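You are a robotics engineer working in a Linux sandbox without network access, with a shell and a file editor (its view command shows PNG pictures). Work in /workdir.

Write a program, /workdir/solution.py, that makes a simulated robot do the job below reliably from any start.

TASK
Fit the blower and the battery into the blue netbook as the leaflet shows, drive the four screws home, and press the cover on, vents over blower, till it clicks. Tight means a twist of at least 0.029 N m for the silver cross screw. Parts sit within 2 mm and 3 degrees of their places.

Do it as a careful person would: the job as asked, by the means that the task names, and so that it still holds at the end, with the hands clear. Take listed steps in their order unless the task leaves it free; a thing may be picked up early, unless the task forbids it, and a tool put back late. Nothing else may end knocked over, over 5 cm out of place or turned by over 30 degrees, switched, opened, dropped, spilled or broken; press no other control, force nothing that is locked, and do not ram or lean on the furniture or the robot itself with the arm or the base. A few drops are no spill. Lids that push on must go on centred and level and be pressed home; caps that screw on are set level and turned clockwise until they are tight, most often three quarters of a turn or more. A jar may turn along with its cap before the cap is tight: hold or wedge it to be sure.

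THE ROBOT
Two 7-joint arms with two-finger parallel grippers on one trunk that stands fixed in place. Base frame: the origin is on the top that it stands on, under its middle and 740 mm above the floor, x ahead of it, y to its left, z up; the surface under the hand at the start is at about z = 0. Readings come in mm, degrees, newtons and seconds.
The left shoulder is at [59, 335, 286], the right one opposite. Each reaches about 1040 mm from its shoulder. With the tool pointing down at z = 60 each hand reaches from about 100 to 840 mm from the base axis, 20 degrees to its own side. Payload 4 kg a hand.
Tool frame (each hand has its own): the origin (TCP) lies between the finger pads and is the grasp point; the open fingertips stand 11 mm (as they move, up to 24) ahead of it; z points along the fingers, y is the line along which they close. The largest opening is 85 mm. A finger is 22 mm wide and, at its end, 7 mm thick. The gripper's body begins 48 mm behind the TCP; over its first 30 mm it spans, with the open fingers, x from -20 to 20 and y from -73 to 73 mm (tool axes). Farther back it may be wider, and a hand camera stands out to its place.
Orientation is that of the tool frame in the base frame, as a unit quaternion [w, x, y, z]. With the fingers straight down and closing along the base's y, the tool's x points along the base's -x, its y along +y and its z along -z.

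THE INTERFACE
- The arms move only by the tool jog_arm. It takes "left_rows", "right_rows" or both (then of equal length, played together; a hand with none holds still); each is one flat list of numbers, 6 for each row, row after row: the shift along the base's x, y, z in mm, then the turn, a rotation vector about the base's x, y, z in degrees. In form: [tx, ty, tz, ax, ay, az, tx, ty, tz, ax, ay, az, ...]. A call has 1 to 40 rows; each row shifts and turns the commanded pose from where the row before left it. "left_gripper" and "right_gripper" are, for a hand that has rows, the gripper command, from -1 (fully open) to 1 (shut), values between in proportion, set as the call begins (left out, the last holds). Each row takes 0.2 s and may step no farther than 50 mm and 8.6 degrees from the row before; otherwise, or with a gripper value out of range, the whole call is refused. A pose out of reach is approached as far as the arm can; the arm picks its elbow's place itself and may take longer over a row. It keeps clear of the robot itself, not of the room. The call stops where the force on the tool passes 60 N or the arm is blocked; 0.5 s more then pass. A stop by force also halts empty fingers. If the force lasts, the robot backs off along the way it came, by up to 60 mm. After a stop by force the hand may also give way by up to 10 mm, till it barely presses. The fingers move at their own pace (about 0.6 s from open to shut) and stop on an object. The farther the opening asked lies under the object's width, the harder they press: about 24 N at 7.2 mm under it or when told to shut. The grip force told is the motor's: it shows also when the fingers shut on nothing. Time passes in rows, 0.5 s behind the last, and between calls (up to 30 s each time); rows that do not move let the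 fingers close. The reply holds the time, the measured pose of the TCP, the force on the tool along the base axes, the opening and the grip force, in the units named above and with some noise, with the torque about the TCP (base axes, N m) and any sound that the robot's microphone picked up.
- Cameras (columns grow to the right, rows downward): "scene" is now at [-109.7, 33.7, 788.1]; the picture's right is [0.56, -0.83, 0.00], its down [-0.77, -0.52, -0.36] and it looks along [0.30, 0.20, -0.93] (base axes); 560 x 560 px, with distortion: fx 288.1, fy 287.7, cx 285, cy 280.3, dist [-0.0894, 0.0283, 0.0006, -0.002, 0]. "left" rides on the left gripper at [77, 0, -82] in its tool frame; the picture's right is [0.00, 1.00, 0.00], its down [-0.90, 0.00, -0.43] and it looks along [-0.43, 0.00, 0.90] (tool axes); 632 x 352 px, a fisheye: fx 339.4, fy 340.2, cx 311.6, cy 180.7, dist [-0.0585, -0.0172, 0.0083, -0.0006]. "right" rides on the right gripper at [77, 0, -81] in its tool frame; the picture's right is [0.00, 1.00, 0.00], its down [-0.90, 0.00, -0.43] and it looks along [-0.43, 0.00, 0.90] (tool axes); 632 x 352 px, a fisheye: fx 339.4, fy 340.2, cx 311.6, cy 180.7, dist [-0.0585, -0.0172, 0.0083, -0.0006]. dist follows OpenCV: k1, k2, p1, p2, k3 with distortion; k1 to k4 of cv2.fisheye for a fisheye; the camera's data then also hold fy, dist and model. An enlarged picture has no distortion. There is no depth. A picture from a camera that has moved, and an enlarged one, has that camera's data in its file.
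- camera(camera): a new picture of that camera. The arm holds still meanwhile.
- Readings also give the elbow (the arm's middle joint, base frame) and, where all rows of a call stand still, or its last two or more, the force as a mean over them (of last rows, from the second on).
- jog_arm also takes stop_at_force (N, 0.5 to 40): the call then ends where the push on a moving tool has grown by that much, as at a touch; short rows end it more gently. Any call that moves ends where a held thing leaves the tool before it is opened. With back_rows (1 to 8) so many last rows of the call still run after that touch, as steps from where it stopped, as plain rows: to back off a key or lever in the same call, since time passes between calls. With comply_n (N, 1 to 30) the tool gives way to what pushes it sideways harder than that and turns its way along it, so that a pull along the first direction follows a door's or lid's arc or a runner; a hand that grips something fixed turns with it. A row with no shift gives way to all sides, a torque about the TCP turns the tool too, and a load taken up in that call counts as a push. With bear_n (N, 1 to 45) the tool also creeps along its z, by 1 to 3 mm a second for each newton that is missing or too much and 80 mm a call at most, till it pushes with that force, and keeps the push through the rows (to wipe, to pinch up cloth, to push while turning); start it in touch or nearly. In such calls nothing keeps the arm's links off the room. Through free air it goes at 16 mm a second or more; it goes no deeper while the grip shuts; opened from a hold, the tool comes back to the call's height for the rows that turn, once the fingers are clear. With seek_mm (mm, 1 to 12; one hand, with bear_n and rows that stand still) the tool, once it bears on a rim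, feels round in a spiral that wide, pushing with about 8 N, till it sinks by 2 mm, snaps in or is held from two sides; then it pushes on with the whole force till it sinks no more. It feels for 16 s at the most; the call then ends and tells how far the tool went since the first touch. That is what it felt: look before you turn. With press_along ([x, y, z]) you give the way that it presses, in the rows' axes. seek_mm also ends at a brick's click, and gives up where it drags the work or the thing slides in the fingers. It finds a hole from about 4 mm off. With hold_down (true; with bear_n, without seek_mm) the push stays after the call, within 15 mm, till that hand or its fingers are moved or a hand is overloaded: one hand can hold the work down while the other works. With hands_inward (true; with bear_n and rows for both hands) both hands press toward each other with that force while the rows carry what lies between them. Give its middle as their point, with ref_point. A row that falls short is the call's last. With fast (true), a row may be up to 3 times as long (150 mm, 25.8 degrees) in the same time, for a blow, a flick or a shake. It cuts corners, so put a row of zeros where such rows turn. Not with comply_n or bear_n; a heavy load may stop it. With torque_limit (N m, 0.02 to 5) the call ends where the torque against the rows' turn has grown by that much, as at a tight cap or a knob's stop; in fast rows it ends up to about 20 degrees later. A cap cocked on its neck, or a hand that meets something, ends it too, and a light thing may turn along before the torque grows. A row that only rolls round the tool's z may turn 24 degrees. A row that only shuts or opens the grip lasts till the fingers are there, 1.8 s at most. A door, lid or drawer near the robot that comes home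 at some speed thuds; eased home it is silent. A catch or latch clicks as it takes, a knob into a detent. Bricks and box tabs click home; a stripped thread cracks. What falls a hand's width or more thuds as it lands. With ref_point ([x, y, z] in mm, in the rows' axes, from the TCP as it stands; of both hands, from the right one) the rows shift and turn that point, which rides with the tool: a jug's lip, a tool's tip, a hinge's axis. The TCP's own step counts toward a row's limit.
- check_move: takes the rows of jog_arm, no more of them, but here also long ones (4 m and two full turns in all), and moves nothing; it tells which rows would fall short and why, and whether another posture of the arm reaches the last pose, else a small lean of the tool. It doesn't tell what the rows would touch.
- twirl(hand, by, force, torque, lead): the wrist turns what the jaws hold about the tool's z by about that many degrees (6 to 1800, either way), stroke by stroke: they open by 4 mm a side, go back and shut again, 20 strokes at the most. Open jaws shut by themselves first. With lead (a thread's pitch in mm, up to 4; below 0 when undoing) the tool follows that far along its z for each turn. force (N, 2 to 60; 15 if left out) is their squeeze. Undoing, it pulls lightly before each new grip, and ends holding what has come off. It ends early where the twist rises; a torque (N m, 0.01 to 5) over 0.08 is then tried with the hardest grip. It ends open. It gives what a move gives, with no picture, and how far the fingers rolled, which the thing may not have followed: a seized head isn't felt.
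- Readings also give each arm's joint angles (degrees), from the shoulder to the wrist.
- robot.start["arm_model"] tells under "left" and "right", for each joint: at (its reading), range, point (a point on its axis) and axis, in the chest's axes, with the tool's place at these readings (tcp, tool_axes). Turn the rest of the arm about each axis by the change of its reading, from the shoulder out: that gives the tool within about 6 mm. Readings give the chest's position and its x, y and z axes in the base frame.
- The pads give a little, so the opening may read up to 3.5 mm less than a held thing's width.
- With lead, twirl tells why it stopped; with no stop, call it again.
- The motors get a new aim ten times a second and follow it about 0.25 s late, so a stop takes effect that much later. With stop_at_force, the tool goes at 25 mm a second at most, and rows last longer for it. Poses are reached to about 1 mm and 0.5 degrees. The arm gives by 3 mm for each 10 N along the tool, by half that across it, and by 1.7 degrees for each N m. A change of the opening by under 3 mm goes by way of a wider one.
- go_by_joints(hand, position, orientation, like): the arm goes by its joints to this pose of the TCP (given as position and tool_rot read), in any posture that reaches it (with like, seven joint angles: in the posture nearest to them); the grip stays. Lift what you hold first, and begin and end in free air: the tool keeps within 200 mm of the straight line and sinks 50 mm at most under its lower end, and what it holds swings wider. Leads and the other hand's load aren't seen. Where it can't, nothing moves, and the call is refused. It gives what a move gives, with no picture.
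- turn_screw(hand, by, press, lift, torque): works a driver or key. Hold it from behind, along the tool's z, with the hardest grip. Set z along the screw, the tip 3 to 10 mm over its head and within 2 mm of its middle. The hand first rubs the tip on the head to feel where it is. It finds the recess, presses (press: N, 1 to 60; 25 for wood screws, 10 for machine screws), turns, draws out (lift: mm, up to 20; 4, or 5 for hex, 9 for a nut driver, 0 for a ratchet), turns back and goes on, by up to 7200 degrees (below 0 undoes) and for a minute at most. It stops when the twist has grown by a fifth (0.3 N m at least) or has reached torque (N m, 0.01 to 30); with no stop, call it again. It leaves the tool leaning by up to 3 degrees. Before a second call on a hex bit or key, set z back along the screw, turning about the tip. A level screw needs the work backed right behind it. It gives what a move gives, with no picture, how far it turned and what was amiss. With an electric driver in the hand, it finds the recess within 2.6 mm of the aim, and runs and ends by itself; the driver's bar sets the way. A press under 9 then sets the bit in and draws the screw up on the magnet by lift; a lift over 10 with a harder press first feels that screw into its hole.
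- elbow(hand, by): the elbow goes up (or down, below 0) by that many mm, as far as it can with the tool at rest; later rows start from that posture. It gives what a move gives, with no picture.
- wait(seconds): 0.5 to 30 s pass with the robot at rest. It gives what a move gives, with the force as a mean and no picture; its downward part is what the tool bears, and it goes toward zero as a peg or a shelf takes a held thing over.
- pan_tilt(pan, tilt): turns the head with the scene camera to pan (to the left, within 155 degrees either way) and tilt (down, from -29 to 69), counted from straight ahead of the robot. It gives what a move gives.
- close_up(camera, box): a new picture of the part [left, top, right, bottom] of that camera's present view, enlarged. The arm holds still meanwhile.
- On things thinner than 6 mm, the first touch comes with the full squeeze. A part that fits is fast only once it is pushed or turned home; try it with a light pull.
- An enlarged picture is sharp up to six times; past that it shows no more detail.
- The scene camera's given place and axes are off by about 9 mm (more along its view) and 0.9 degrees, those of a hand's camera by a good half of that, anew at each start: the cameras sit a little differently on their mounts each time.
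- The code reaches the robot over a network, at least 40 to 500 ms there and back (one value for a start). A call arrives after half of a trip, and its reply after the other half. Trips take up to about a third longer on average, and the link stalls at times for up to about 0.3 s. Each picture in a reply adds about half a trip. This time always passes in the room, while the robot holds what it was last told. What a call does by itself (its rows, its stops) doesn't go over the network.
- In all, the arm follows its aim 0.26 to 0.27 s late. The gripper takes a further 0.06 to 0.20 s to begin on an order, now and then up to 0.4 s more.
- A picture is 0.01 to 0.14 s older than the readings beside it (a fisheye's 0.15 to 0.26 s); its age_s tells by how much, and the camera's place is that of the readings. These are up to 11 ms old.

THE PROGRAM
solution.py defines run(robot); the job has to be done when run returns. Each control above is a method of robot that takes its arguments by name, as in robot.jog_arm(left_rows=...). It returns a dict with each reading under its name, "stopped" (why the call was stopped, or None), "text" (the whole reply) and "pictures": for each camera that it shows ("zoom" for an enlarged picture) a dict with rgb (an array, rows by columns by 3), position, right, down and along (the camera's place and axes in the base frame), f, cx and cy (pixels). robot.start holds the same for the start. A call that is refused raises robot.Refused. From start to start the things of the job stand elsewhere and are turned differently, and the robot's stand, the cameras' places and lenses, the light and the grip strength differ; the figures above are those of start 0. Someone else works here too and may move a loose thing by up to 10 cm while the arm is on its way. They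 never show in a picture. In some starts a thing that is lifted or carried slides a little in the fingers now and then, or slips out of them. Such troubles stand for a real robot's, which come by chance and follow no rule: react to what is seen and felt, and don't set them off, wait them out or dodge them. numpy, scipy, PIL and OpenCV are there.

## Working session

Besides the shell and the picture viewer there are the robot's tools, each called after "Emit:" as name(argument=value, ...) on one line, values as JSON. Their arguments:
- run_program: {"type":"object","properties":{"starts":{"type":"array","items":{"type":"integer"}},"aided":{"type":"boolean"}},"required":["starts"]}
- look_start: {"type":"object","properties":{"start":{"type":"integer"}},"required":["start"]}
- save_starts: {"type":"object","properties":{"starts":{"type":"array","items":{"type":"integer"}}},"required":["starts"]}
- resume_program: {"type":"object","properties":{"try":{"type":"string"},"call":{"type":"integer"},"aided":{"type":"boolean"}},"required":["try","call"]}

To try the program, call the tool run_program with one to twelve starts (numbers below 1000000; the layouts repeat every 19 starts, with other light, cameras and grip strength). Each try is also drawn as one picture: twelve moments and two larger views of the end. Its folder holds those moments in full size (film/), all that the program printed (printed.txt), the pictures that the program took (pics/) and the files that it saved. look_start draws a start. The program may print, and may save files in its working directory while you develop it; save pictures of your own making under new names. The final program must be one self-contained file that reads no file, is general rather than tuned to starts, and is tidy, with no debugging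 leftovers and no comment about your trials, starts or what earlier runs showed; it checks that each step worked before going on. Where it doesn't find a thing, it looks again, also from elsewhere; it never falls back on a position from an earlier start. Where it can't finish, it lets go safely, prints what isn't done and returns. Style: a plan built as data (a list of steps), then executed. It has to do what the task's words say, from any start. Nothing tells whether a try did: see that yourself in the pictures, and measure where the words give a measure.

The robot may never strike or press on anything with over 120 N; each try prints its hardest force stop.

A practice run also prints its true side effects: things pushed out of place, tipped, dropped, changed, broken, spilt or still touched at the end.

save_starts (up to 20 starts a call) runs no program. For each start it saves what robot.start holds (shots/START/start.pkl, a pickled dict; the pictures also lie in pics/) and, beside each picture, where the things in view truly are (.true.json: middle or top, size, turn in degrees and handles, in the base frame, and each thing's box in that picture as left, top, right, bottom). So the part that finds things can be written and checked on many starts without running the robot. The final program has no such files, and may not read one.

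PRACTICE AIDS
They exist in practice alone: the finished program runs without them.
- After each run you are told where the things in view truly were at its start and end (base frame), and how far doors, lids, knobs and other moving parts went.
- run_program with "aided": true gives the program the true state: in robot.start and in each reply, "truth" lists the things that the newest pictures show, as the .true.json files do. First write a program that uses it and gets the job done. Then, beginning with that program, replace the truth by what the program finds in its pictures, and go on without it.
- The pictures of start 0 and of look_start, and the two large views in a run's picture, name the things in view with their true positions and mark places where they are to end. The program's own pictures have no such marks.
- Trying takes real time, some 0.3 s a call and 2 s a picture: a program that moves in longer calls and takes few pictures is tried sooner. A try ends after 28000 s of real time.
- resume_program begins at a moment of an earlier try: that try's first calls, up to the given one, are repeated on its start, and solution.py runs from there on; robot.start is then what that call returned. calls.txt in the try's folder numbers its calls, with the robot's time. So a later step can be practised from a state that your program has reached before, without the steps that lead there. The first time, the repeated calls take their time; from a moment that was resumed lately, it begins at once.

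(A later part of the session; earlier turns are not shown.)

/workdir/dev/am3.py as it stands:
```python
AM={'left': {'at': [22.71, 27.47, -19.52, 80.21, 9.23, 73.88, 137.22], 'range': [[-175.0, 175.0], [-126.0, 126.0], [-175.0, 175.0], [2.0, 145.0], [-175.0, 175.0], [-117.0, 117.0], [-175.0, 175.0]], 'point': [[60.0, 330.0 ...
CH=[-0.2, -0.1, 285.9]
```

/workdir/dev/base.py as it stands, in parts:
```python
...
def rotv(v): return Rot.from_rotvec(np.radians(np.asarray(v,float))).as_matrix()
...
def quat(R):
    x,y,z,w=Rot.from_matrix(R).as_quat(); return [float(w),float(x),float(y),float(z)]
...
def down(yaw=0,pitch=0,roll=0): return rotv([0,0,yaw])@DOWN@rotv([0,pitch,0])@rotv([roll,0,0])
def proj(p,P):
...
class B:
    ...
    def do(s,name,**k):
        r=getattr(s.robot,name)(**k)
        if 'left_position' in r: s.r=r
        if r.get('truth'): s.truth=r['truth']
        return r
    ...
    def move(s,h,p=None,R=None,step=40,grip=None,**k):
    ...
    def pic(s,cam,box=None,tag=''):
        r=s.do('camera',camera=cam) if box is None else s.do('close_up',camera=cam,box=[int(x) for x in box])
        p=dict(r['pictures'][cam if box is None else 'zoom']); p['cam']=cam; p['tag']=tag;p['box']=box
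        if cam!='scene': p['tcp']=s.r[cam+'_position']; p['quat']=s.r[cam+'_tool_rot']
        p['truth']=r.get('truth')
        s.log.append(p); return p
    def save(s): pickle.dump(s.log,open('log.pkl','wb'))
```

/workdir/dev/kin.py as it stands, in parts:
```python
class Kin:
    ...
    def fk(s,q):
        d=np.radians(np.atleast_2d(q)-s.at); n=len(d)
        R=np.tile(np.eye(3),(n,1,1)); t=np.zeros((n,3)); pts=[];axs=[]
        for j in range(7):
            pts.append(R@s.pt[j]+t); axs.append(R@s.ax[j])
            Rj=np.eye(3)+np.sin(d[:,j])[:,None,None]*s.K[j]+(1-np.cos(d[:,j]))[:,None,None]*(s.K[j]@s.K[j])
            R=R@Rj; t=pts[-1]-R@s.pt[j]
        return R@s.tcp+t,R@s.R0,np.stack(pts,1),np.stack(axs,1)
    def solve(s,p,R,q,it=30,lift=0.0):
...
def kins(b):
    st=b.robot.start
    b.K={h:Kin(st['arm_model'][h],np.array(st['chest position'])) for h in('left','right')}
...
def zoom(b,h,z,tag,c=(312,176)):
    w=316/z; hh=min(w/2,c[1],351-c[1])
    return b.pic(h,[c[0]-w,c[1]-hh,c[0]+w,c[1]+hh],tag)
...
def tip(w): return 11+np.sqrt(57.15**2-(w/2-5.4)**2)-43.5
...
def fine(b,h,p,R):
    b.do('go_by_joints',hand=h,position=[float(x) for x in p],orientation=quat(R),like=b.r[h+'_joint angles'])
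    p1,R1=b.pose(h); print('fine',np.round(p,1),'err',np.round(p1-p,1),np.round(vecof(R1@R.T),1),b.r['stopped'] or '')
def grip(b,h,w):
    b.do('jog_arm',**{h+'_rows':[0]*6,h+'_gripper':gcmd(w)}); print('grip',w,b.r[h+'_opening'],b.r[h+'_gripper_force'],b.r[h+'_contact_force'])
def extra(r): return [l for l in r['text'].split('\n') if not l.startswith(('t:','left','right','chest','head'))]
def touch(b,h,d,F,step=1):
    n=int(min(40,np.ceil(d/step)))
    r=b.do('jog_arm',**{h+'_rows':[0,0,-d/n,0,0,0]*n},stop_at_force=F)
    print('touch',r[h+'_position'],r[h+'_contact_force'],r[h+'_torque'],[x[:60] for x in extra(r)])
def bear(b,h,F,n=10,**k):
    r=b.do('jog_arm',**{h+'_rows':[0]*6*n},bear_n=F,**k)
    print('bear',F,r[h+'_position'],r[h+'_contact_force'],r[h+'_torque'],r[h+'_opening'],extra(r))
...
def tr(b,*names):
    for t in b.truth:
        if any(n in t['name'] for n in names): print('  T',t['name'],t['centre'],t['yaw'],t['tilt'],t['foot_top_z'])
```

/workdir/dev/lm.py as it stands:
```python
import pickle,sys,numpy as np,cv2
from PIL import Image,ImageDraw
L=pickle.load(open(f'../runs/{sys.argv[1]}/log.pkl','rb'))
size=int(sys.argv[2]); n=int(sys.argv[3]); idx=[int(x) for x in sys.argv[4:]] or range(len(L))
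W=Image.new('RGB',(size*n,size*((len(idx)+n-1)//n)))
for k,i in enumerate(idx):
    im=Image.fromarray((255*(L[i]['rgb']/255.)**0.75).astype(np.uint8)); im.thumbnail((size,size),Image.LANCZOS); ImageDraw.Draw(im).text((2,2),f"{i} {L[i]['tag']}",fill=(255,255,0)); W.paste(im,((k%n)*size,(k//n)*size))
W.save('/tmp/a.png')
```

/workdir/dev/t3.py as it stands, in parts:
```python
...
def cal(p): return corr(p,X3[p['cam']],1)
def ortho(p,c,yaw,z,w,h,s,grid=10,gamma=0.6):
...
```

```bash
cd /workdir/dev; cat > t4.py <<'EOF'
from t3 import *
L=[cal(p) for p in pickle.load(open('../runs/013_start3/log.pkl','rb'))[:6]]
W=Image.new('RGB',(1860,1400))
W.paste(ortho(L[1],(371,415),71,23,310,220,3.0),(0,0))
W.paste(ortho(L[1],(371,415),71,30,310,220,3.0),(930,0))
c=np.array([371,415,0])+rotv([0,0,71])@[-100,60,0]
W.paste(ortho(L[3],c,71,23,100,100,6),(0,680))
W.paste(ortho(L[4],c,71,23,100,100,6),(620,680))
W.paste(ortho(L[4],c,71,30,100,100,6),(1240,680))
W.save('/tmp/a.png')
EOF
python3 t4.py
```

```text
(no output)
```

View /tmp/a.png

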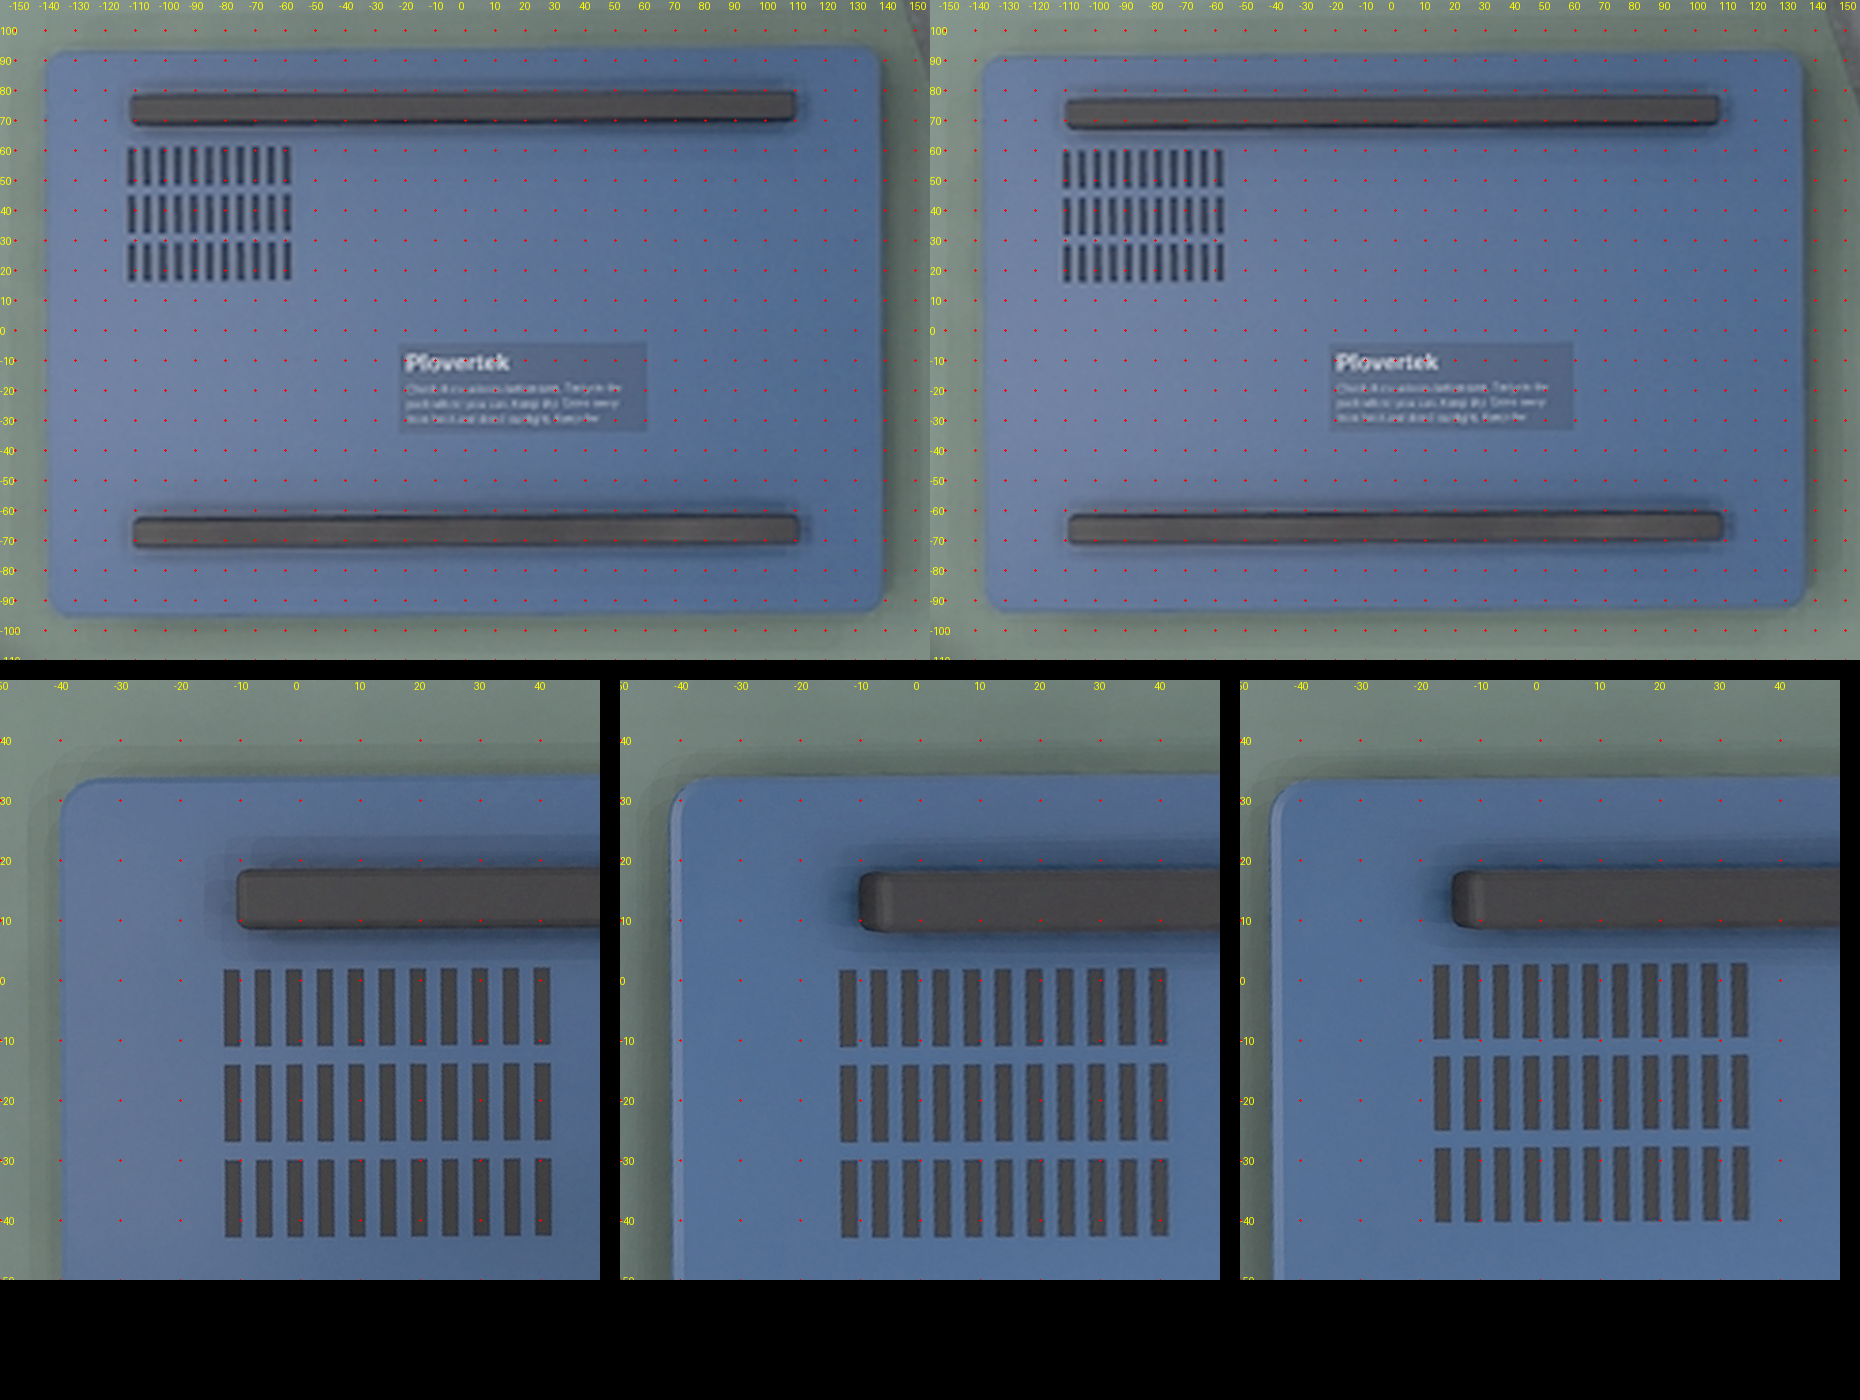

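```bash
cd /workdir/dev; sed -n 40,56p ../runs/013_start3/calls.txt; cat > e15.py <<'EOF'
def goq(b,h,p,R,like):
    q,ok,_=b.K[h].solve(np.array(p,float),R,[like]); t=b.r['t']
    b.do('go_by_joints',hand=h,position=[float(x) for x in p],orientation=quat(R),like=[float(x) for x in q[0]])
    print('goq',ok,np.round(q[0]),b.r[h+'_joint angles'],b.r[h+'_elbow'],round(b.r['t']-t,1),b.r[h+'_opening'],extra(b.r))
def run(robot):
    b=B(robot); b.K={h:Kin(AM[h],np.array(CH)) for h in('left','right')}
    b.do('wait',seconds=0.5)
    b.move('right',[300,-300,300])
    h='left'
    def sc(tag):
        zoom(b,h,1.2,tag); tr(b,'blue netbook'); print(b.r[h+'_contact_force'],b.r[h+'_torque'])
    C=np.array([371,415,0.]); RC=rotv([0,0,71.3])
    R=down(71.3); G=C+RC@[0,-66,22.7+tip(10)]
    goq(b,h,G+[0,0,100],R,[-10,30,0,100,0,50,60]); grip(b,h,26); b.move(h,G+[0,0,20],R); fine(b,h,G,R); sc('pre')
    grip(b,h,0); b.move(h,G+[0,0,40],R,step=10); b.do('wait',seconds=2); sc('held')
    N=np.array([234.3,50.7,0.]); RN=rotv([0,0,-90])
    Q=N+RN@[0,-66,26.7+tip(10)]
    b.move(h,[250,380,90],down(0)); 
    goq(b,h,[200,330,90],down(-60),[20,30,0,130,0,20,-100]); sc('carry')
    R=down(-90)
    goq(b,h,Q+[0,0,30],R,[-60,30,0,120,0,30,-100]); b.do('wait',seconds=1); sc('hover')
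    b.save()
EOF
cat base.py kin.py am3.py e15.py > ../solution.py; cat am3.py | cut -c1-1500
```

```text
40 136.3 s jog_arm
41 137.6 s jog_arm
42 139.0 s go_by_joints
43 140.6 s jog_arm
44 141.7 s jog_arm
45 144.8 s jog_arm
46 146.0 s go_by_joints
47 150.8 s jog_arm
48 153.5 s jog_arm
49 155.5 s jog_arm
50 156.6 s jog_arm
51 156.7 s close_up
52 161.0 s go_by_joints
53 162.2 s jog_arm
54 163.3 s jog_arm
55 164.4 s go_by_joints
56 165.7 s jog_arm
AM={'left': {'at': [22.71, 27.47, -19.52, 80.21, 9.23, 73.88, 137.22], 'range': [[-175.0, 175.0], [-126.0, 126.0], [-175.0, 175.0], [2.0, 145.0], [-175.0, 175.0], [-117.0, 117.0], [-175.0, 175.0]], 'point': [[60.0, 330.0, -128.3], [62.1, 335.0, 0.0], [154.1, 303.4, 186.7], [239.5, 261.1, 374.3], [382.5, 120.3, 317.5], [457.1, 51.1, 288.1], [457.0, 51.0, 120.6]], 'axis': [[0.0, 0.0, -1.0], [0.3861, 0.9225, 0.0], [0.4255, -0.1781, 0.8873], [0.6374, 0.755, -0.1542], [0.7054, -0.6522, -0.2775], [0.6789, 0.7343, -0.0001], [0.0, -0.0002, -1.0]], 'slides': [False, False, False, False, False, False, False], 'tcp': [457.0, 51.0, -21.4], 'tool_axes': [[-1.0, -0.0004, 0.0], [-0.0004, 1.0, -0.0002], [0.0, -0.0002, -1.0]]}, 'right': {'at': [-51.03, 39.71, -92.33, 95.14, 39.72, 87.5, 135.95], 'range': [[-175.0, 175.0], [-126.0, 126.0], [-175.0, 175.0], [2.0, 145.0], [-175.0, 175.0], [-117.0, 117.0], [-175.0, 175.0]], 'point': [[60.0, -330.0, -128.3], [55.8, -333.4, 0.0], [135.4, -441.9, 161.9], [216.7, -542.8, 327.8], [363.1, -394.3, 322.9], [439.0, -320.6, 318.3], [439.0, -320.4, 150.9]], 'axis': [[0.0, 0.0, 1.0], [0.7775, 0.6289, 0.0], [-0.4019, 0.4967, -0.7693], [-0.515, 0.572, 0.6384], [-0.7181, -0.6946, 0.043], [-0.6953, 0.7188, 0.0], [-0.0004, -0.0004, 1.0]], 'slides': [False, False, False, False, False, False, False], 'tcp': [439.0, -320.4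, 8.8], 'tool_axes': [[-1.0, 0.0001, -0.0004], [0.0001, 1.0, 0.0004], [0.0004, 0.0004, -1.0]]}}
CH=[-0.2, -0.1, 285.9]
```

```bash
cd /workdir/dev; python3 - <<'EOF'
s=open('e15.py').read()
s=s.replace("R=down(71.3)","R=down(251.3)")
a=s.index("    b.move(h,[250,380,90]"); z=s.index("    b.save()")
s=s[:a]+'''    goq(b,h,[330,300,100],down(150),[10,10,0,130,0,30,-20]); sc('carry')
    R=down(90)
    goq(b,h,Q+[0,0,40],R,[70,20,0,130,0,30,-20]); b.do('wait',seconds=1); sc('hover')
    fine(b,h,Q+[0,0,14],R); sc('hover')
    touch(b,h,20,3); sc('touch'); bear(b,h,6); sc('bear')
    grip(b,h,24); b.move(h,Q+[0,0,60],R); sc('after')
'''+s[z:]
open('e15.py','w').write(s)
EOF
cat base.py kin.py am3.py e15.py > ../solution.py
```

```text
(no output)
```

Emit:
resume_program(try="013_start3", call=50, aided=true)

```text
start 3: the program ran to its end; ended at 196 s after 25 calls; force stops 1, the hardest at 60 N; side effects: none; picture: runs/021_start3/film.png
truly, at the start (base frame, mm): netbook blower middle [315.0, -371.0, 4.0], turned 19.0 degrees; flat netbook battery middle [242.0, -154.0, 17.0], turned -2.0 degrees; silver cross screw middle [78.0, -205.0, 6.0], turned -175.0 degrees; silver cross screw middle [100.0, -46.0, 6.0], turned 157.0 degrees; silver cross screw middle [206.0, -261.0, 6.0], turned 149.0 degrees; blue netbook cover middle [371.0, 415.0, 23.0], turned 71.0 degrees; leaflet middle [521.0, 10.0, 133.0], turned -80.0 degrees; green cross screwdriver middle [322.0, -265.0, 70.0], turned -113.0 degrees; screwdriver foot middle [322.0, -265.0, 20.0], turned -113.0 degrees; blue netbook middle [235.0, 50.0, 13.0], turned -90.0 degrees; leaflet middle [429.0, -650.0, 133.0], turned -90.0 degrees; screw rail middle [150.0, -285.0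, 9.0], turned -90.0 degrees; new case fan middle [170.0, -450.0, 5.0], turned -90.0 degrees; mini computer lid middle [215.0, -620.0, 63.0], turned -90.0 degrees
truly, at the end (base frame, mm): netbook blower middle [278.0, 136.0, 14.0], turned -90.0 degrees; flat netbook battery middle [191.0, 51.0, 15.0], turned -90.0 degrees; silver cross screw middle [78.0, -205.0, 6.0], turned -175.0 degrees; silver cross screw middle [100.0, -46.0, 6.0], turned 157.0 degrees; silver cross screw middle [10.0, -190.0, 6.0], turned 178.0 degrees; silver cross screw middle [206.0, -261.0, 6.0], turned 149.0 degrees; blue netbook cover middle [235.0, 50.0, 26.0], turned -90.0 degrees; blue netbook middle [235.0, 50.0, 13.0], turned -90.0 degrees; green cross screwdriver middle [322.0, -265.0, 70.0], turned -113.0 degrees; battery rest middle [242.0, -161.0, 6.0], turned -2.0 degrees; screwdriver foot middle [322.0, -265.0, 20.0], turned -113.0 degrees; screw rail middle [150.0, -285.0, 9.0], turned -90.0 degrees; new case fan middle [170.0, -450.0, 5.0], turned -90.0 degrees; cover rest middle [346.0, 402.0, 10.0], turned 67.0 degrees; mini computer lid middle [215.0, -620.0, 63.0], turned -90.0 degrees; leaflet middle [577.0, -75.0, 133.0], turned -88.0 degrees
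 the hardest at 60 N']
grip 26 25.6 0.1 [0.4, -0.5, -0.2]
move left [433.5 393.8  67.3] err [-0.6 -1.4  0.5] [-0.12 -0.23 -0.26] q [8.6, 32.3, 25.3, 119.0, -24.6, 33.5, -37.0] 
fine [433.5 393.8  47.3] err [0.2 0.6 0.3] [-0.1  0.2  0.1] 
  T blue netbook cover [371.0, 415.0, 23.0] 71.0 0 [16.0, 30.0]
  T blue netbook [235.0, 50.0, 13.0] -90.0 0 [2.0, 24.0]
[-0.1, -0.1, -1.2] [0.0, 0.0, 0.02]
grip 0 10.1 42.8 [0.0, 0.5, 0.3]
move left [433.5 393.8  87.3] err [-0.2 -0.9  0.5] [ 0.32 -0.05 -0.26] q [10.5, 29.9, 27.5, 117.9, -22.1, 37.0, -39.3] 
  T blue netbook cover [371.0, 415.0, 62.0] 71.0 0 [54.0, 70.0]
  T blue netbook [235.0, 50.0, 13.0] -90.0 0 [2.0, 24.0]
[-0.3, -0.9, -1.7] [-0.03, -0.04, 0.0]
goq [ True] [  1.  18.  -6. 135.   4.  28.  20.] [1.7, 17.3, -5.3, 134.9, 3.4, 27.7, 20.2] [185.1, 332.0, 687.2] 4.1 10.1 ['stops so far: 1, the hardest at 60 N']
  T blue netbook cover [362.0, 357.0, 71.0] -30.0 2 [60.0, 83.0]
  T blue netbook [235.0, 50.0, 13.0] -90.0 0 [2.0, 24.0]
[-0.3, -0.2, -0.2] [-0.05, 0.05, 0.0]
goq [ True] [ 60.  22. -10. 131.   8.  28.  13.] [60.6, 21.6, -9.8, 130.6, 7.3, 28.1, 13.8] [138.9, 198.7, 677.4] 3.7 10.1 ['stops so far: 1, the hardest at 60 N']
  T blue netbook cover [234.0, 51.0, 63.0] -90.0 3 [51.0, 74.0]
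  T blue netbook [235.0, 50.0, 13.0] -90.0 0 [2.0, 24.0]
[0.3, 0.4, -0.9] [-0.01, 0.06, 0.02]
fine [168.3  50.7  65.3] err [-0.4  0.6  0.1] [-0.1  0.1  0.1] 
  T blue netbook cover [234.0, 51.0, 36.0] -90.0 3 [25.0, 48.0]
  T blue netbook [235.0, 50.0, 13.0] -90.0 0 [2.0, 24.0]
[-0.1, -1.0, -1.3] [0.01, 0.1, -0.01]
touch [168.6, 50.6, 53.5] [-0.1, -0.8, 0.0] [0.01, 0.03, -0.02] ['stops so far: 1, the hardest at 60 N', 'stopped in row 14 (left hand): the force on the tool changed']
  T blue netbook cover [235.0, 51.0, 28.0] -90.0 0 [21.0, 34.0]
  T blue netbook [235.0, 50.0, 13.0] -90.0 0 [2.0, 24.0]
[-0.1, -0.8, 0.0] [0.01, 0.03, -0.02]
bear 6 [168.5, 50.4, 52.3] [-1.4, -0.3, 3.5] [-0.28, 0.01, -0.06] 10.1 ['heard: snap', 'stops so far: 1, the hardest at 60 N']
  T blue netbook cover [235.0, 50.0, 26.0] -90.0 0 [20.0, 33.0]
  T blue netbook [235.0, 50.0, 13.0] -90.0 0 [2.0, 24.0]
[-1.4, -0.3, 3.5] [-0.28, 0.01, -0.06]
grip 24 24.0 0.0 [-0.5, 0.5, 0.3]
move left [168.3  50.7 111.3] err [-0.8 -1.5  0.9] [-0.32  0.   -0.16] q [59.3, 18.5, -11.6, 129.1, 6.6, 32.6, 14.3] 
  T blue netbook cover [235.0, 50.0, 26.0] -90.0 0 [20.0, 33.0]
  T blue netbook [235.0, 50.0, 13.0] -90.0 0 [2.0, 24.0]
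[-0.6, -0.9, -0.2] [0.02, 0.0, 0.0]
```

```bash
cd /workdir/dev; python3 lm.py 021_start3 480 4; cp /tmp/a.png /tmp/b.png; tail -3 ../runs/021_start3/calls.txt; cat > e16.py <<'EOF'
def run(robot):
    b=B(robot); b.K={h:Kin(AM[h],np.array(CH)) for h in('left','right')}
    b.do('wait',seconds=0.5)
    h='left'; R=down(90)
    def sc(tag):
        zoom(b,h,1.2,tag); tr(b,'cover')
    N=np.array([234.7,50.3,0.]); RN=rotv([0,0,-90])
    grip(b,h,0)
    for u,v in ((0,0),(0,86),(-128,84),(128,84),(128,-84),(0,-84),(-128,-84),(-128,0),(128,0)):
        Q=N+RN@[u,v,26+24.6]
        b.move(h,Q+[0,0,20],R); fine(b,h,Q+[0,0,6],R); touch(b,h,12,3); 
        for F in (10,25): bear(b,h,F)
        b.move(h,Q+[0,0,20],R); sc('p')
    b.save()
EOF
cat base.py kin.py am3.py e16.py > ../solution.py
```

```text
73 195.0 s jog_arm
74 196.1 s jog_arm
75 196.3 s close_up
```

View /tmp/b.png

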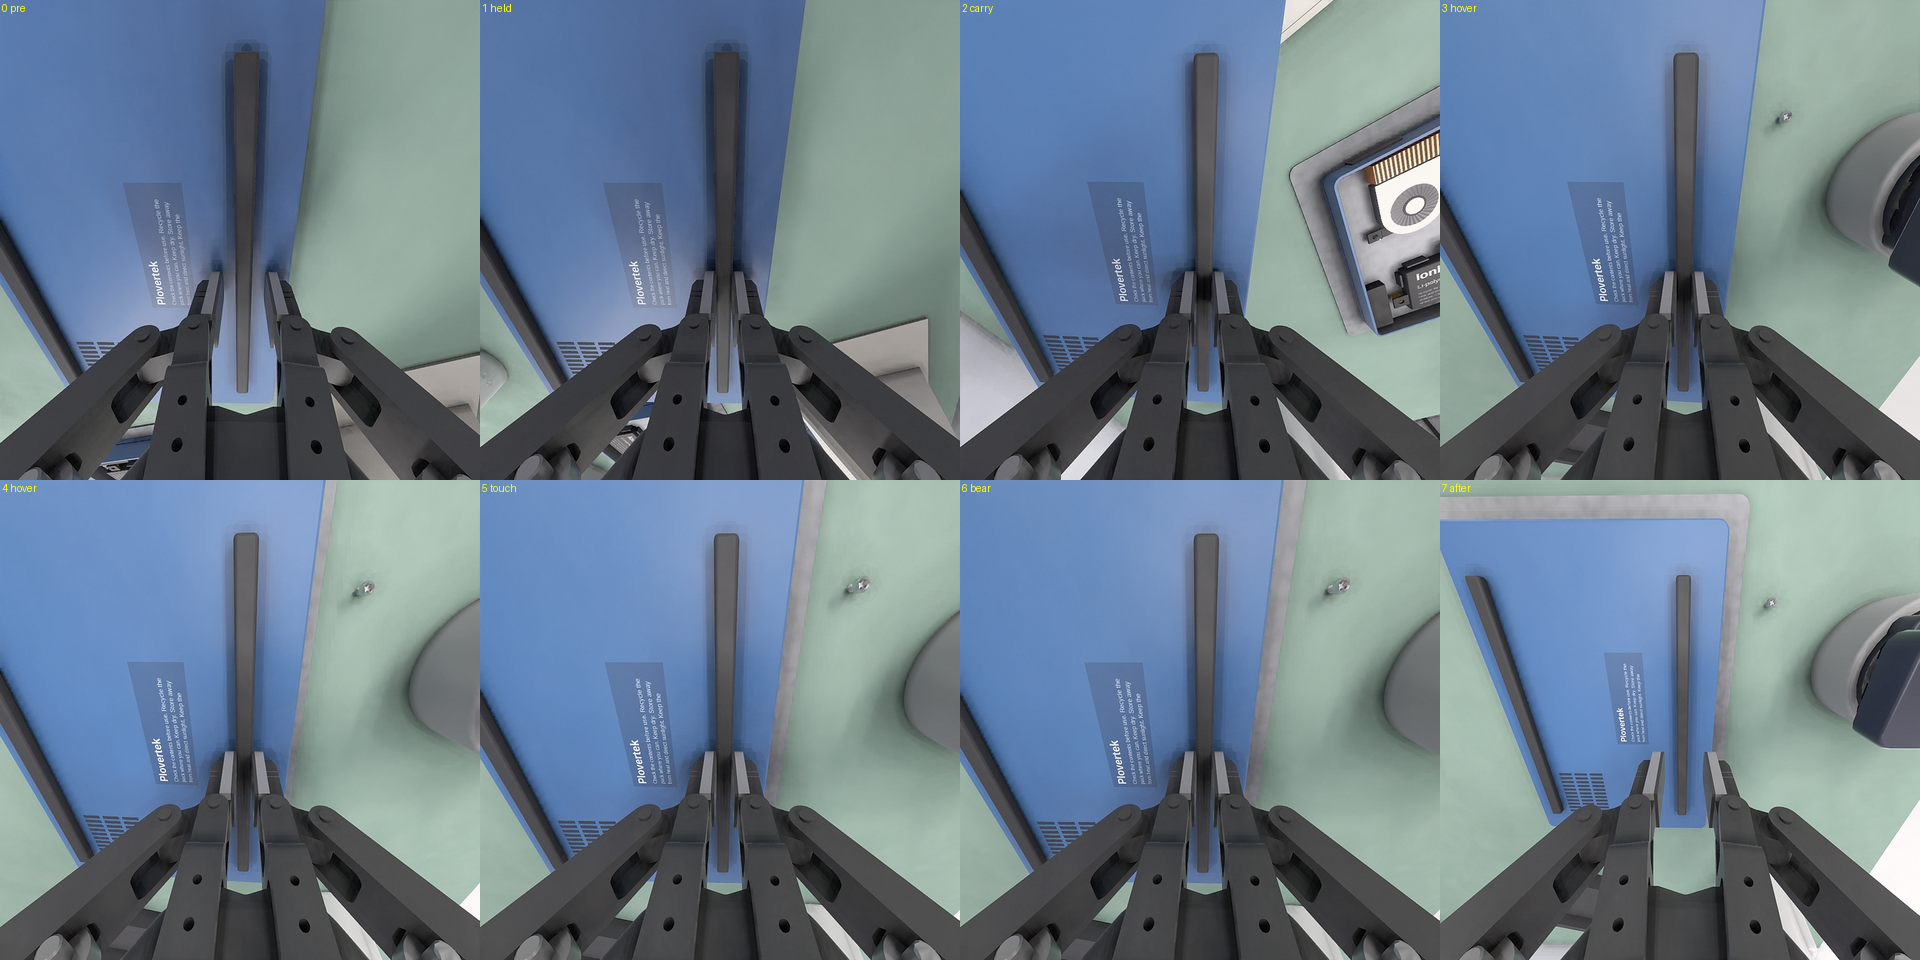

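Emit:
resume_program(try="021_start3", call=74, aided=true)

```text
start 3: the program crashed; ended at 270 s after 46 calls; force stops 0; side effects: none; picture: runs/022_start3/film.png
truly, at the start (base frame, mm): netbook blower middle [315.0, -371.0, 4.0], turned 19.0 degrees; flat netbook battery middle [242.0, -154.0, 17.0], turned -2.0 degrees; silver cross screw middle [78.0, -205.0, 6.0], turned -175.0 degrees; silver cross screw middle [100.0, -46.0, 6.0], turned 157.0 degrees; silver cross screw middle [206.0, -261.0, 6.0], turned 149.0 degrees; blue netbook cover middle [371.0, 415.0, 23.0], turned 71.0 degrees; leaflet middle [521.0, 10.0, 133.0], turned -80.0 degrees; green cross screwdriver middle [322.0, -265.0, 70.0], turned -113.0 degrees; screwdriver foot middle [322.0, -265.0, 20.0], turned -113.0 degrees; blue netbook middle [235.0, 50.0, 13.0], turned -90.0 degrees; leaflet middle [429.0, -650.0, 133.0], turned -90.0 degrees; screw rail middle [150.0, -285.0, 9.0], turned -90.0 degrees; new case fan middle [170.0, -450.0, 5.0], turned -90.0 degrees; mini computer lid middle [215.0, -620.0, 63.0], turned -90.0 degrees
truly, at the end (base frame, mm): netbook blower middle [278.0, 135.0, 14.0], turned -90.0 degrees; flat netbook battery middle [191.0, 50.0, 15.0], turned -90.0 degrees; silver cross screw middle [78.0, -205.0, 6.0], turned -175.0 degrees; silver cross screw middle [100.0, -46.0, 6.0], turned 157.0 degrees; silver cross screw middle [10.0, -190.0, 6.0], turned 178.0 degrees; blue netbook cover middle [235.0, 50.0, 26.0], turned -90.0 degrees; blue netbook middle [235.0, 50.0, 13.0], turned -90.0 degrees; green cross screwdriver middle [322.0, -265.0, 70.0], turned -113.0 degrees; screwdriver foot middle [322.0, -265.0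, 20.0], turned -113.0 degrees; battery rest middle [242.0, -161.0, 6.0], turned -2.0 degrees; screw rail middle [150.0, -285.0, 9.0], turned -90.0 degrees; cover rest middle [346.0, 402.0, 10.0], turned 67.0 degrees; new case fan middle [170.0, -450.0, 5.0], turned -90.0 degrees; mini computer lid middle [215.0, -620.0, 63.0], turned -90.0 degrees; leaflet middle [574.0, -66.0, 133.0], turned -89.0 degrees; leaflet middle [429.0, -650.0, 133.0], turned -90.0 degrees
 -0.6] [ 0.1  0.2 -0.3] 
touch [151.0, -77.4, 49.5] [-1.0, -0.5, 0.6] [0.0, -0.01, -0.01] ['stops so far: 1, the hardest at 60 N', 'stopped in row 10 (left hand): the force on the tool changed']
bear 10 [151.0, -77.5, 49.3] [-0.8, 3.2, 10.1] [0.06, 0.03, 0.0] 0.2 ['stops so far: 1, the hardest at 60 N']
bear 25 [151.1, -77.6, 49.1] [-0.9, 6.5, 24.0] [0.15, 0.02, 0.04] 0.2 ['stops so far: 1, the hardest at 60 N']
move left [150.7 -77.7  70.6] err [  0.7  -1.6 -11.1] [ 0.    0.16 -0.32] q [69.3, 36.1, -11.2, 110.2, 11.4, 34.8, 2.5] 
  T blue netbook cover [235.0, 50.0, 26.0] -90.0 0 [20.0, 33.0]
move left [150.7  50.3  70.6] err [-2.3  1.4 -0.2] [-0.16 -0.32  0.16] q [63.4, 24.6, -11.5, 133.3, 12.9, 22.8, 4.2] 
fine [150.7  50.3  56.6] err [-0.3  0.1 -0.3] [ 0.1 -0.2  0.2] 
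touch [150.4, 50.9, 49.6] [-0.9, 0.0, 0.6] [-0.02, 0.0, -0.01] ['stops so far: 1, the hardest at 60 N', 'stopped in row 9 (left hand): the force on the tool changed ']
bear 10 [150.4, 50.8, 49.4] [0.2, 2.2, 8.9] [0.04, 0.03, 0.0] 0.2 ['stops so far: 1, the hardest at 60 N']
bear 25 [150.4, 50.8, 49.2] [-1.3, 4.8, 25.0] [0.08, 0.0, 0.05] 0.2 ['stops so far: 1, the hardest at 60 N']
move left [150.7  50.3  70.6] err [ 0.  -1.3 -8.1] [0.   0.16 0.  ] q [62.6, 26.4, -11.6, 132.9, 13.3, 21.8, 4.5] 
  T blue netbook cover [235.0, 50.0, 26.0] -90.0 0 [20.0, 33.0]
  T cover rest [346.0, 402.0, 10.0] 67.0 0 [0.0, 20.0]
move left [150.7 178.3  70.6] err [  1.1 -49.9  -3.4] [0.   0.32 0.16] q [49.0, 21.6, -19.9, 145.1, 25.8, 16.1, -2.5] 
Traceback (most recent call last):
  File "solution.py", line 147, in run
    b.move(h,Q+[0,0,20],R); fine(b,h,Q+[0,0,6],R); touch(b,h,12,3);
                            ~~~~^^^^^^^^^^^^^^^^^
  File "solution.py", line 116, in fine
    b.do('go_by_joints',hand=h,position=[float(x) for x in p],orientation=quat(R),like=b.r[h+'_joint angles'])
    ~~~~^^^^^^^^^^^^^^^^^^^^^^^^^^^^^^^^^^^^^^^^^^^^^^^^^^^^^^^^^^^^^^^^^^^^^^^^^^^^^^^^^^^^^^^^^^^^^^^^^^^^^^
  File "solution.py", line 26, in do
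    r=getattr(s.robot,name)(**k)
Refused: it found no way there; nothing moved
```

```bash
cd /workdir/dev; grep -E "^(touch|bear)" ../runs/022_start3/printed.txt | cut -c1-130; grep -c heard ../runs/022_start3/printed.txt; python3 - <<'EOF'
import pickle
L=pickle.load(open('../runs/021_start3/log.pkl','rb'))
print(L[-1]['truth'])
EOF
```

```text
touch [234.8, 49.6, 49.4] [-0.6, 0.9, 0.3] [-0.04, 0.01, 0.01] ['stops so far: 1, the hardest at 60 N', 'stopped in row 9 (left ha
bear 10 [234.8, 49.6, 49.2] [-1.1, 0.3, 10.2] [0.07, 0.0, -0.02] 0.2 ['stops so far: 1, the hardest at 60 N']
bear 25 [234.8, 49.6, 49.0] [-2.6, 4.5, 26.1] [0.12, 0.04, 0.01] 0.2 ['stops so far: 1, the hardest at 60 N']
touch [321.0, 50.9, 51.3] [-0.3, -0.6, 0.4] [0.02, 0.02, 0.0] ['stops so far: 1, the hardest at 60 N', 'stopped in row 7 (left han
bear 10 [321.0, 50.9, 51.1] [-1.4, 2.1, 9.4] [0.04, 0.1, -0.01] 0.2 ['stops so far: 1, the hardest at 60 N']
bear 25 [321.2, 50.8, 51.0] [-4.4, 4.6, 25.4] [0.13, 0.29, -0.03] 0.2 ['stops so far: 1, the hardest at 60 N']
touch [318.4, 178.5, 49.6] [-1.0, 0.3, 1.2] [-0.01, -0.01, 0.05] ['stops so far: 1, the hardest at 60 N', 'stopped in row 9 (left 
bear 10 [318.6, 178.5, 49.4] [-1.6, 1.9, 11.2] [0.0, 0.04, 0.01] 0.2 ['stops so far: 1, the hardest at 60 N']
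bear 25 [318.6, 178.5, 49.1] [-4.4, 2.1, 24.4] [0.04, 0.08, 0.01] 0.2 ['stops so far: 1, the hardest at 60 N']
touch [319.0, -77.9, 49.5] [-0.5, 0.9, 0.5] [0.01, 0.0, -0.04] ['stops so far: 1, the hardest at 60 N', 'stopped in row 11 (left h
bear 10 [319.1, -78.0, 49.3] [-1.7, 2.6, 10.5] [0.04, 0.07, -0.01] 0.2 ['stops so far: 1, the hardest at 60 N']
bear 25 [319.1, -78.1, 49.1] [-2.6, 6.2, 23.7] [0.16, 0.05, -0.02] 0.2 ['stops so far: 1, the hardest at 60 N']
touch [151.0, -77.4, 49.5] [-1.0, -0.5, 0.6] [0.0, -0.01, -0.01] ['stops so far: 1, the hardest at 60 N', 'stopped in row 10 (left
bear 10 [151.0, -77.5, 49.3] [-0.8, 3.2, 10.1] [0.06, 0.03, 0.0] 0.2 ['stops so far: 1, the hardest at 60 N']
bear 25 [151.1, -77.6, 49.1] [-0.9, 6.5, 24.0] [0.15, 0.02, 0.04] 0.2 ['stops so far: 1, the hardest at 60 N']
touch [150.4, 50.9, 49.6] [-0.9, 0.0, 0.6] [-0.02, 0.0, -0.01] ['stops so far: 1, the hardest at 60 N', 'stopped in row 9 (left ha
bear 10 [150.4, 50.8, 49.4] [0.2, 2.2, 8.9] [0.04, 0.03, 0.0] 0.2 ['stops so far: 1, the hardest at 60 N']
bear 25 [150.4, 50.8, 49.2] [-1.3, 4.8, 25.0] [0.08, 0.0, 0.05] 0.2 ['stops so far: 1, the hardest at 60 N']
0
[{'name': 'netbook blower', 'centre': [278.0, 136.0, 14.0], 'size': [72.0, 56.0, 8.0], 'yaw': -90.0, 'tilt': 0, 'foot_top_z': [10.0, 18.0]}, {'name': 'flat netbook battery', 'centre': [191.0, 51.0, 15.0], 'size': [228.0, 66.0, 10.0], 'yaw': -90.0, 'tilt': 0, 'foot_top_z': [10.0, 20.0]}, {'name': 'silver cross screw', 'centre': [78.0, -205.0, 6.0], 'size': [7.0, 7.0, 12.0], 'yaw': -175.0, 'tilt': 0, 'foot_top_z': [0.0, 12.0]}, {'name': 'silver cross screw', 'centre': [100.0, -46.0, 6.0], 'size': [7.0, 7.0, 12.0], 'yaw': 157.0, 'tilt': 0, 'foot_top_z': [0.0, 12.0]}, {'name': 'silver cross screw', 'centre': [206.0, -261.0, 6.0],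 'size': [7.0, 7.0, 12.0], 'yaw': 149.0, 'tilt': 0, 'foot_top_z': [0.0, 12.0]}, {'name': 'blue netbook cover', 'centre': [235.0, 50.0, 26.0], 'size': [280.0, 190.0, 14.0], 'yaw': -90.0, 'tilt': 0, 'foot_top_z': [20.0, 33.0]}, {'name': 'blue netbook', 'centre': [235.0, 50.0, 13.0], 'size': [280.0, 190.0, 22.0], 'yaw': -90.0, 'tilt': 0, 'foot_top_z': [2.0, 24.0]}, {'name': 'green cross screwdriver', 'centre': [322.0, -265.0, 70.0], 'size': [21.0, 21.0, 128.0], 'yaw': -113.0, 'tilt': 1, 'foot_top_z': [6.0, 134.0]}, {'name': 'screwdriver foot', 'centre': [322.0, -265.0, 20.0], 'size': [60.0, 60.0, 39.0], 'yaw': -113.0, 'tilt': 0, 'foot_top_z': [0.0, 39.0]}, {'name': 'screw rail', 'centre': [150.0, -285.0, 9.0], 'size': [116.0, 40.0, 18.0], 'yaw': -90.0, 'tilt': 0, 'foot_top_z': [0.0, 18.0]}, {'name': 'new case fan', 'centre': [170.0, -450.0, 5.0], 'size': [50.0, 50.0, 10.0], 'yaw': -90.0, 'tilt': 0, 'foot_top_z': [0.0, 10.0]}, {'name': 'cover rest', 'centre': [346.0, 402.0, 10.0], 'size': [152.0, 110.0, 20.0], 'yaw': 67.0, 'tilt': 0, 'foot_top_z': [0.0, 20.0]}, {'name': 'mini computer lid', 'centre': [215.0, -620.0, 63.0], 'size': [150.0, 150.0, 21.0], 'yaw': -90.0, 'tilt': 0, 'foot_top_z': [52.0, 73.0]}, {'name': 'leaflet', 'centre': [577.0, -75.0, 133.0], 'size': [420.0, 193.0, 265.0], 'yaw': -88.0, 'tilt': 0, 'foot_top_z': [0.0, 265.0]}, {'name': 'leaflet', 'centre': [429.0, -650.0, 133.0], 'size': [420.0, 193.0, 265.0], 'yaw': -90.0, 'tilt': 0, 'foot_top_z': [0.0, 265.0]}, {'name': 'mini computer', 'centre': [215.0, -620.0, 29.0], 'size': [150.0, 150.0, 58.0], 'yaw': -90.0, 'tilt': 0, 'foot_top_z': [0.0, 58.0]}]
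```

```bash
cd /workdir/dev; cat > e17.py <<'EOF'
def goj(b,h,q):
    q0=np.array(b.r[h+'_joint angles']); q=np.array(q,float); n=int(np.ceil(np.abs(q-q0).max()/45))
    for i in range(1,n+1):
        qi=q0+(q-q0)*i/n; P,R,_,_=b.K[h].fk(qi)
        t=b.r['t']
        try: b.do('go_by_joints',hand=h,position=[float(x) for x in P[0]],orientation=quat(R[0]),like=[float(x) for x in qi])
        except b.robot.Refused as e: print('refused',h,qi,e); continue
        print(h,np.round(qi),np.round(np.array(b.r[h+'_joint angles'])-qi,1),np.round(P[0]),round(b.r['t']-t,1),b.r['stopped'])
def run(robot):
    b=B(robot); kins(b)
    b.do('jog_arm',left_rows=[0,0,40,0,0,0]*4,right_rows=[0,0,40,0,0,0]*4)
    for h in('left','right'):
        q=np.array(b.r[h+'_joint angles'])
        goj(b,h,[0,-25,0,45,0,60,q[6]])
    for pan,tilt in ((0,69),(45,69),(-45,69)):
        b.do('pan_tilt',pan=pan,tilt=tilt); b.pic('scene',None,'pan%d'%pan)
    b.do('pan_tilt',pan=0,tilt=69)
    p=b.pic('scene',None,'all')
    for y in range(-600,901,250):
        for x in (110,370):
            C=np.array([[x+a*135,y+c*135,0] for a in(-1,1) for c in(-1,1)],float); u=proj(p,C)
            box=np.r_[u.min(0).clip(0,559),u.max(0).clip(0,559)]
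            if min(box[2:]-box[:2])>20: b.pic('scene',box,'tile')
    for pan in (120,-120):
        b.do('pan_tilt',pan=pan,tilt=0); b.pic('scene',None,'room')
    pickle.dump((b.log,b.r,{k:v for k,v in robot.start.items() if k!='pictures'}),open('log.pkl','wb'))
EOF
cat base.py kin.py e17.py > ../solution.py
```

```text
(no output)
```

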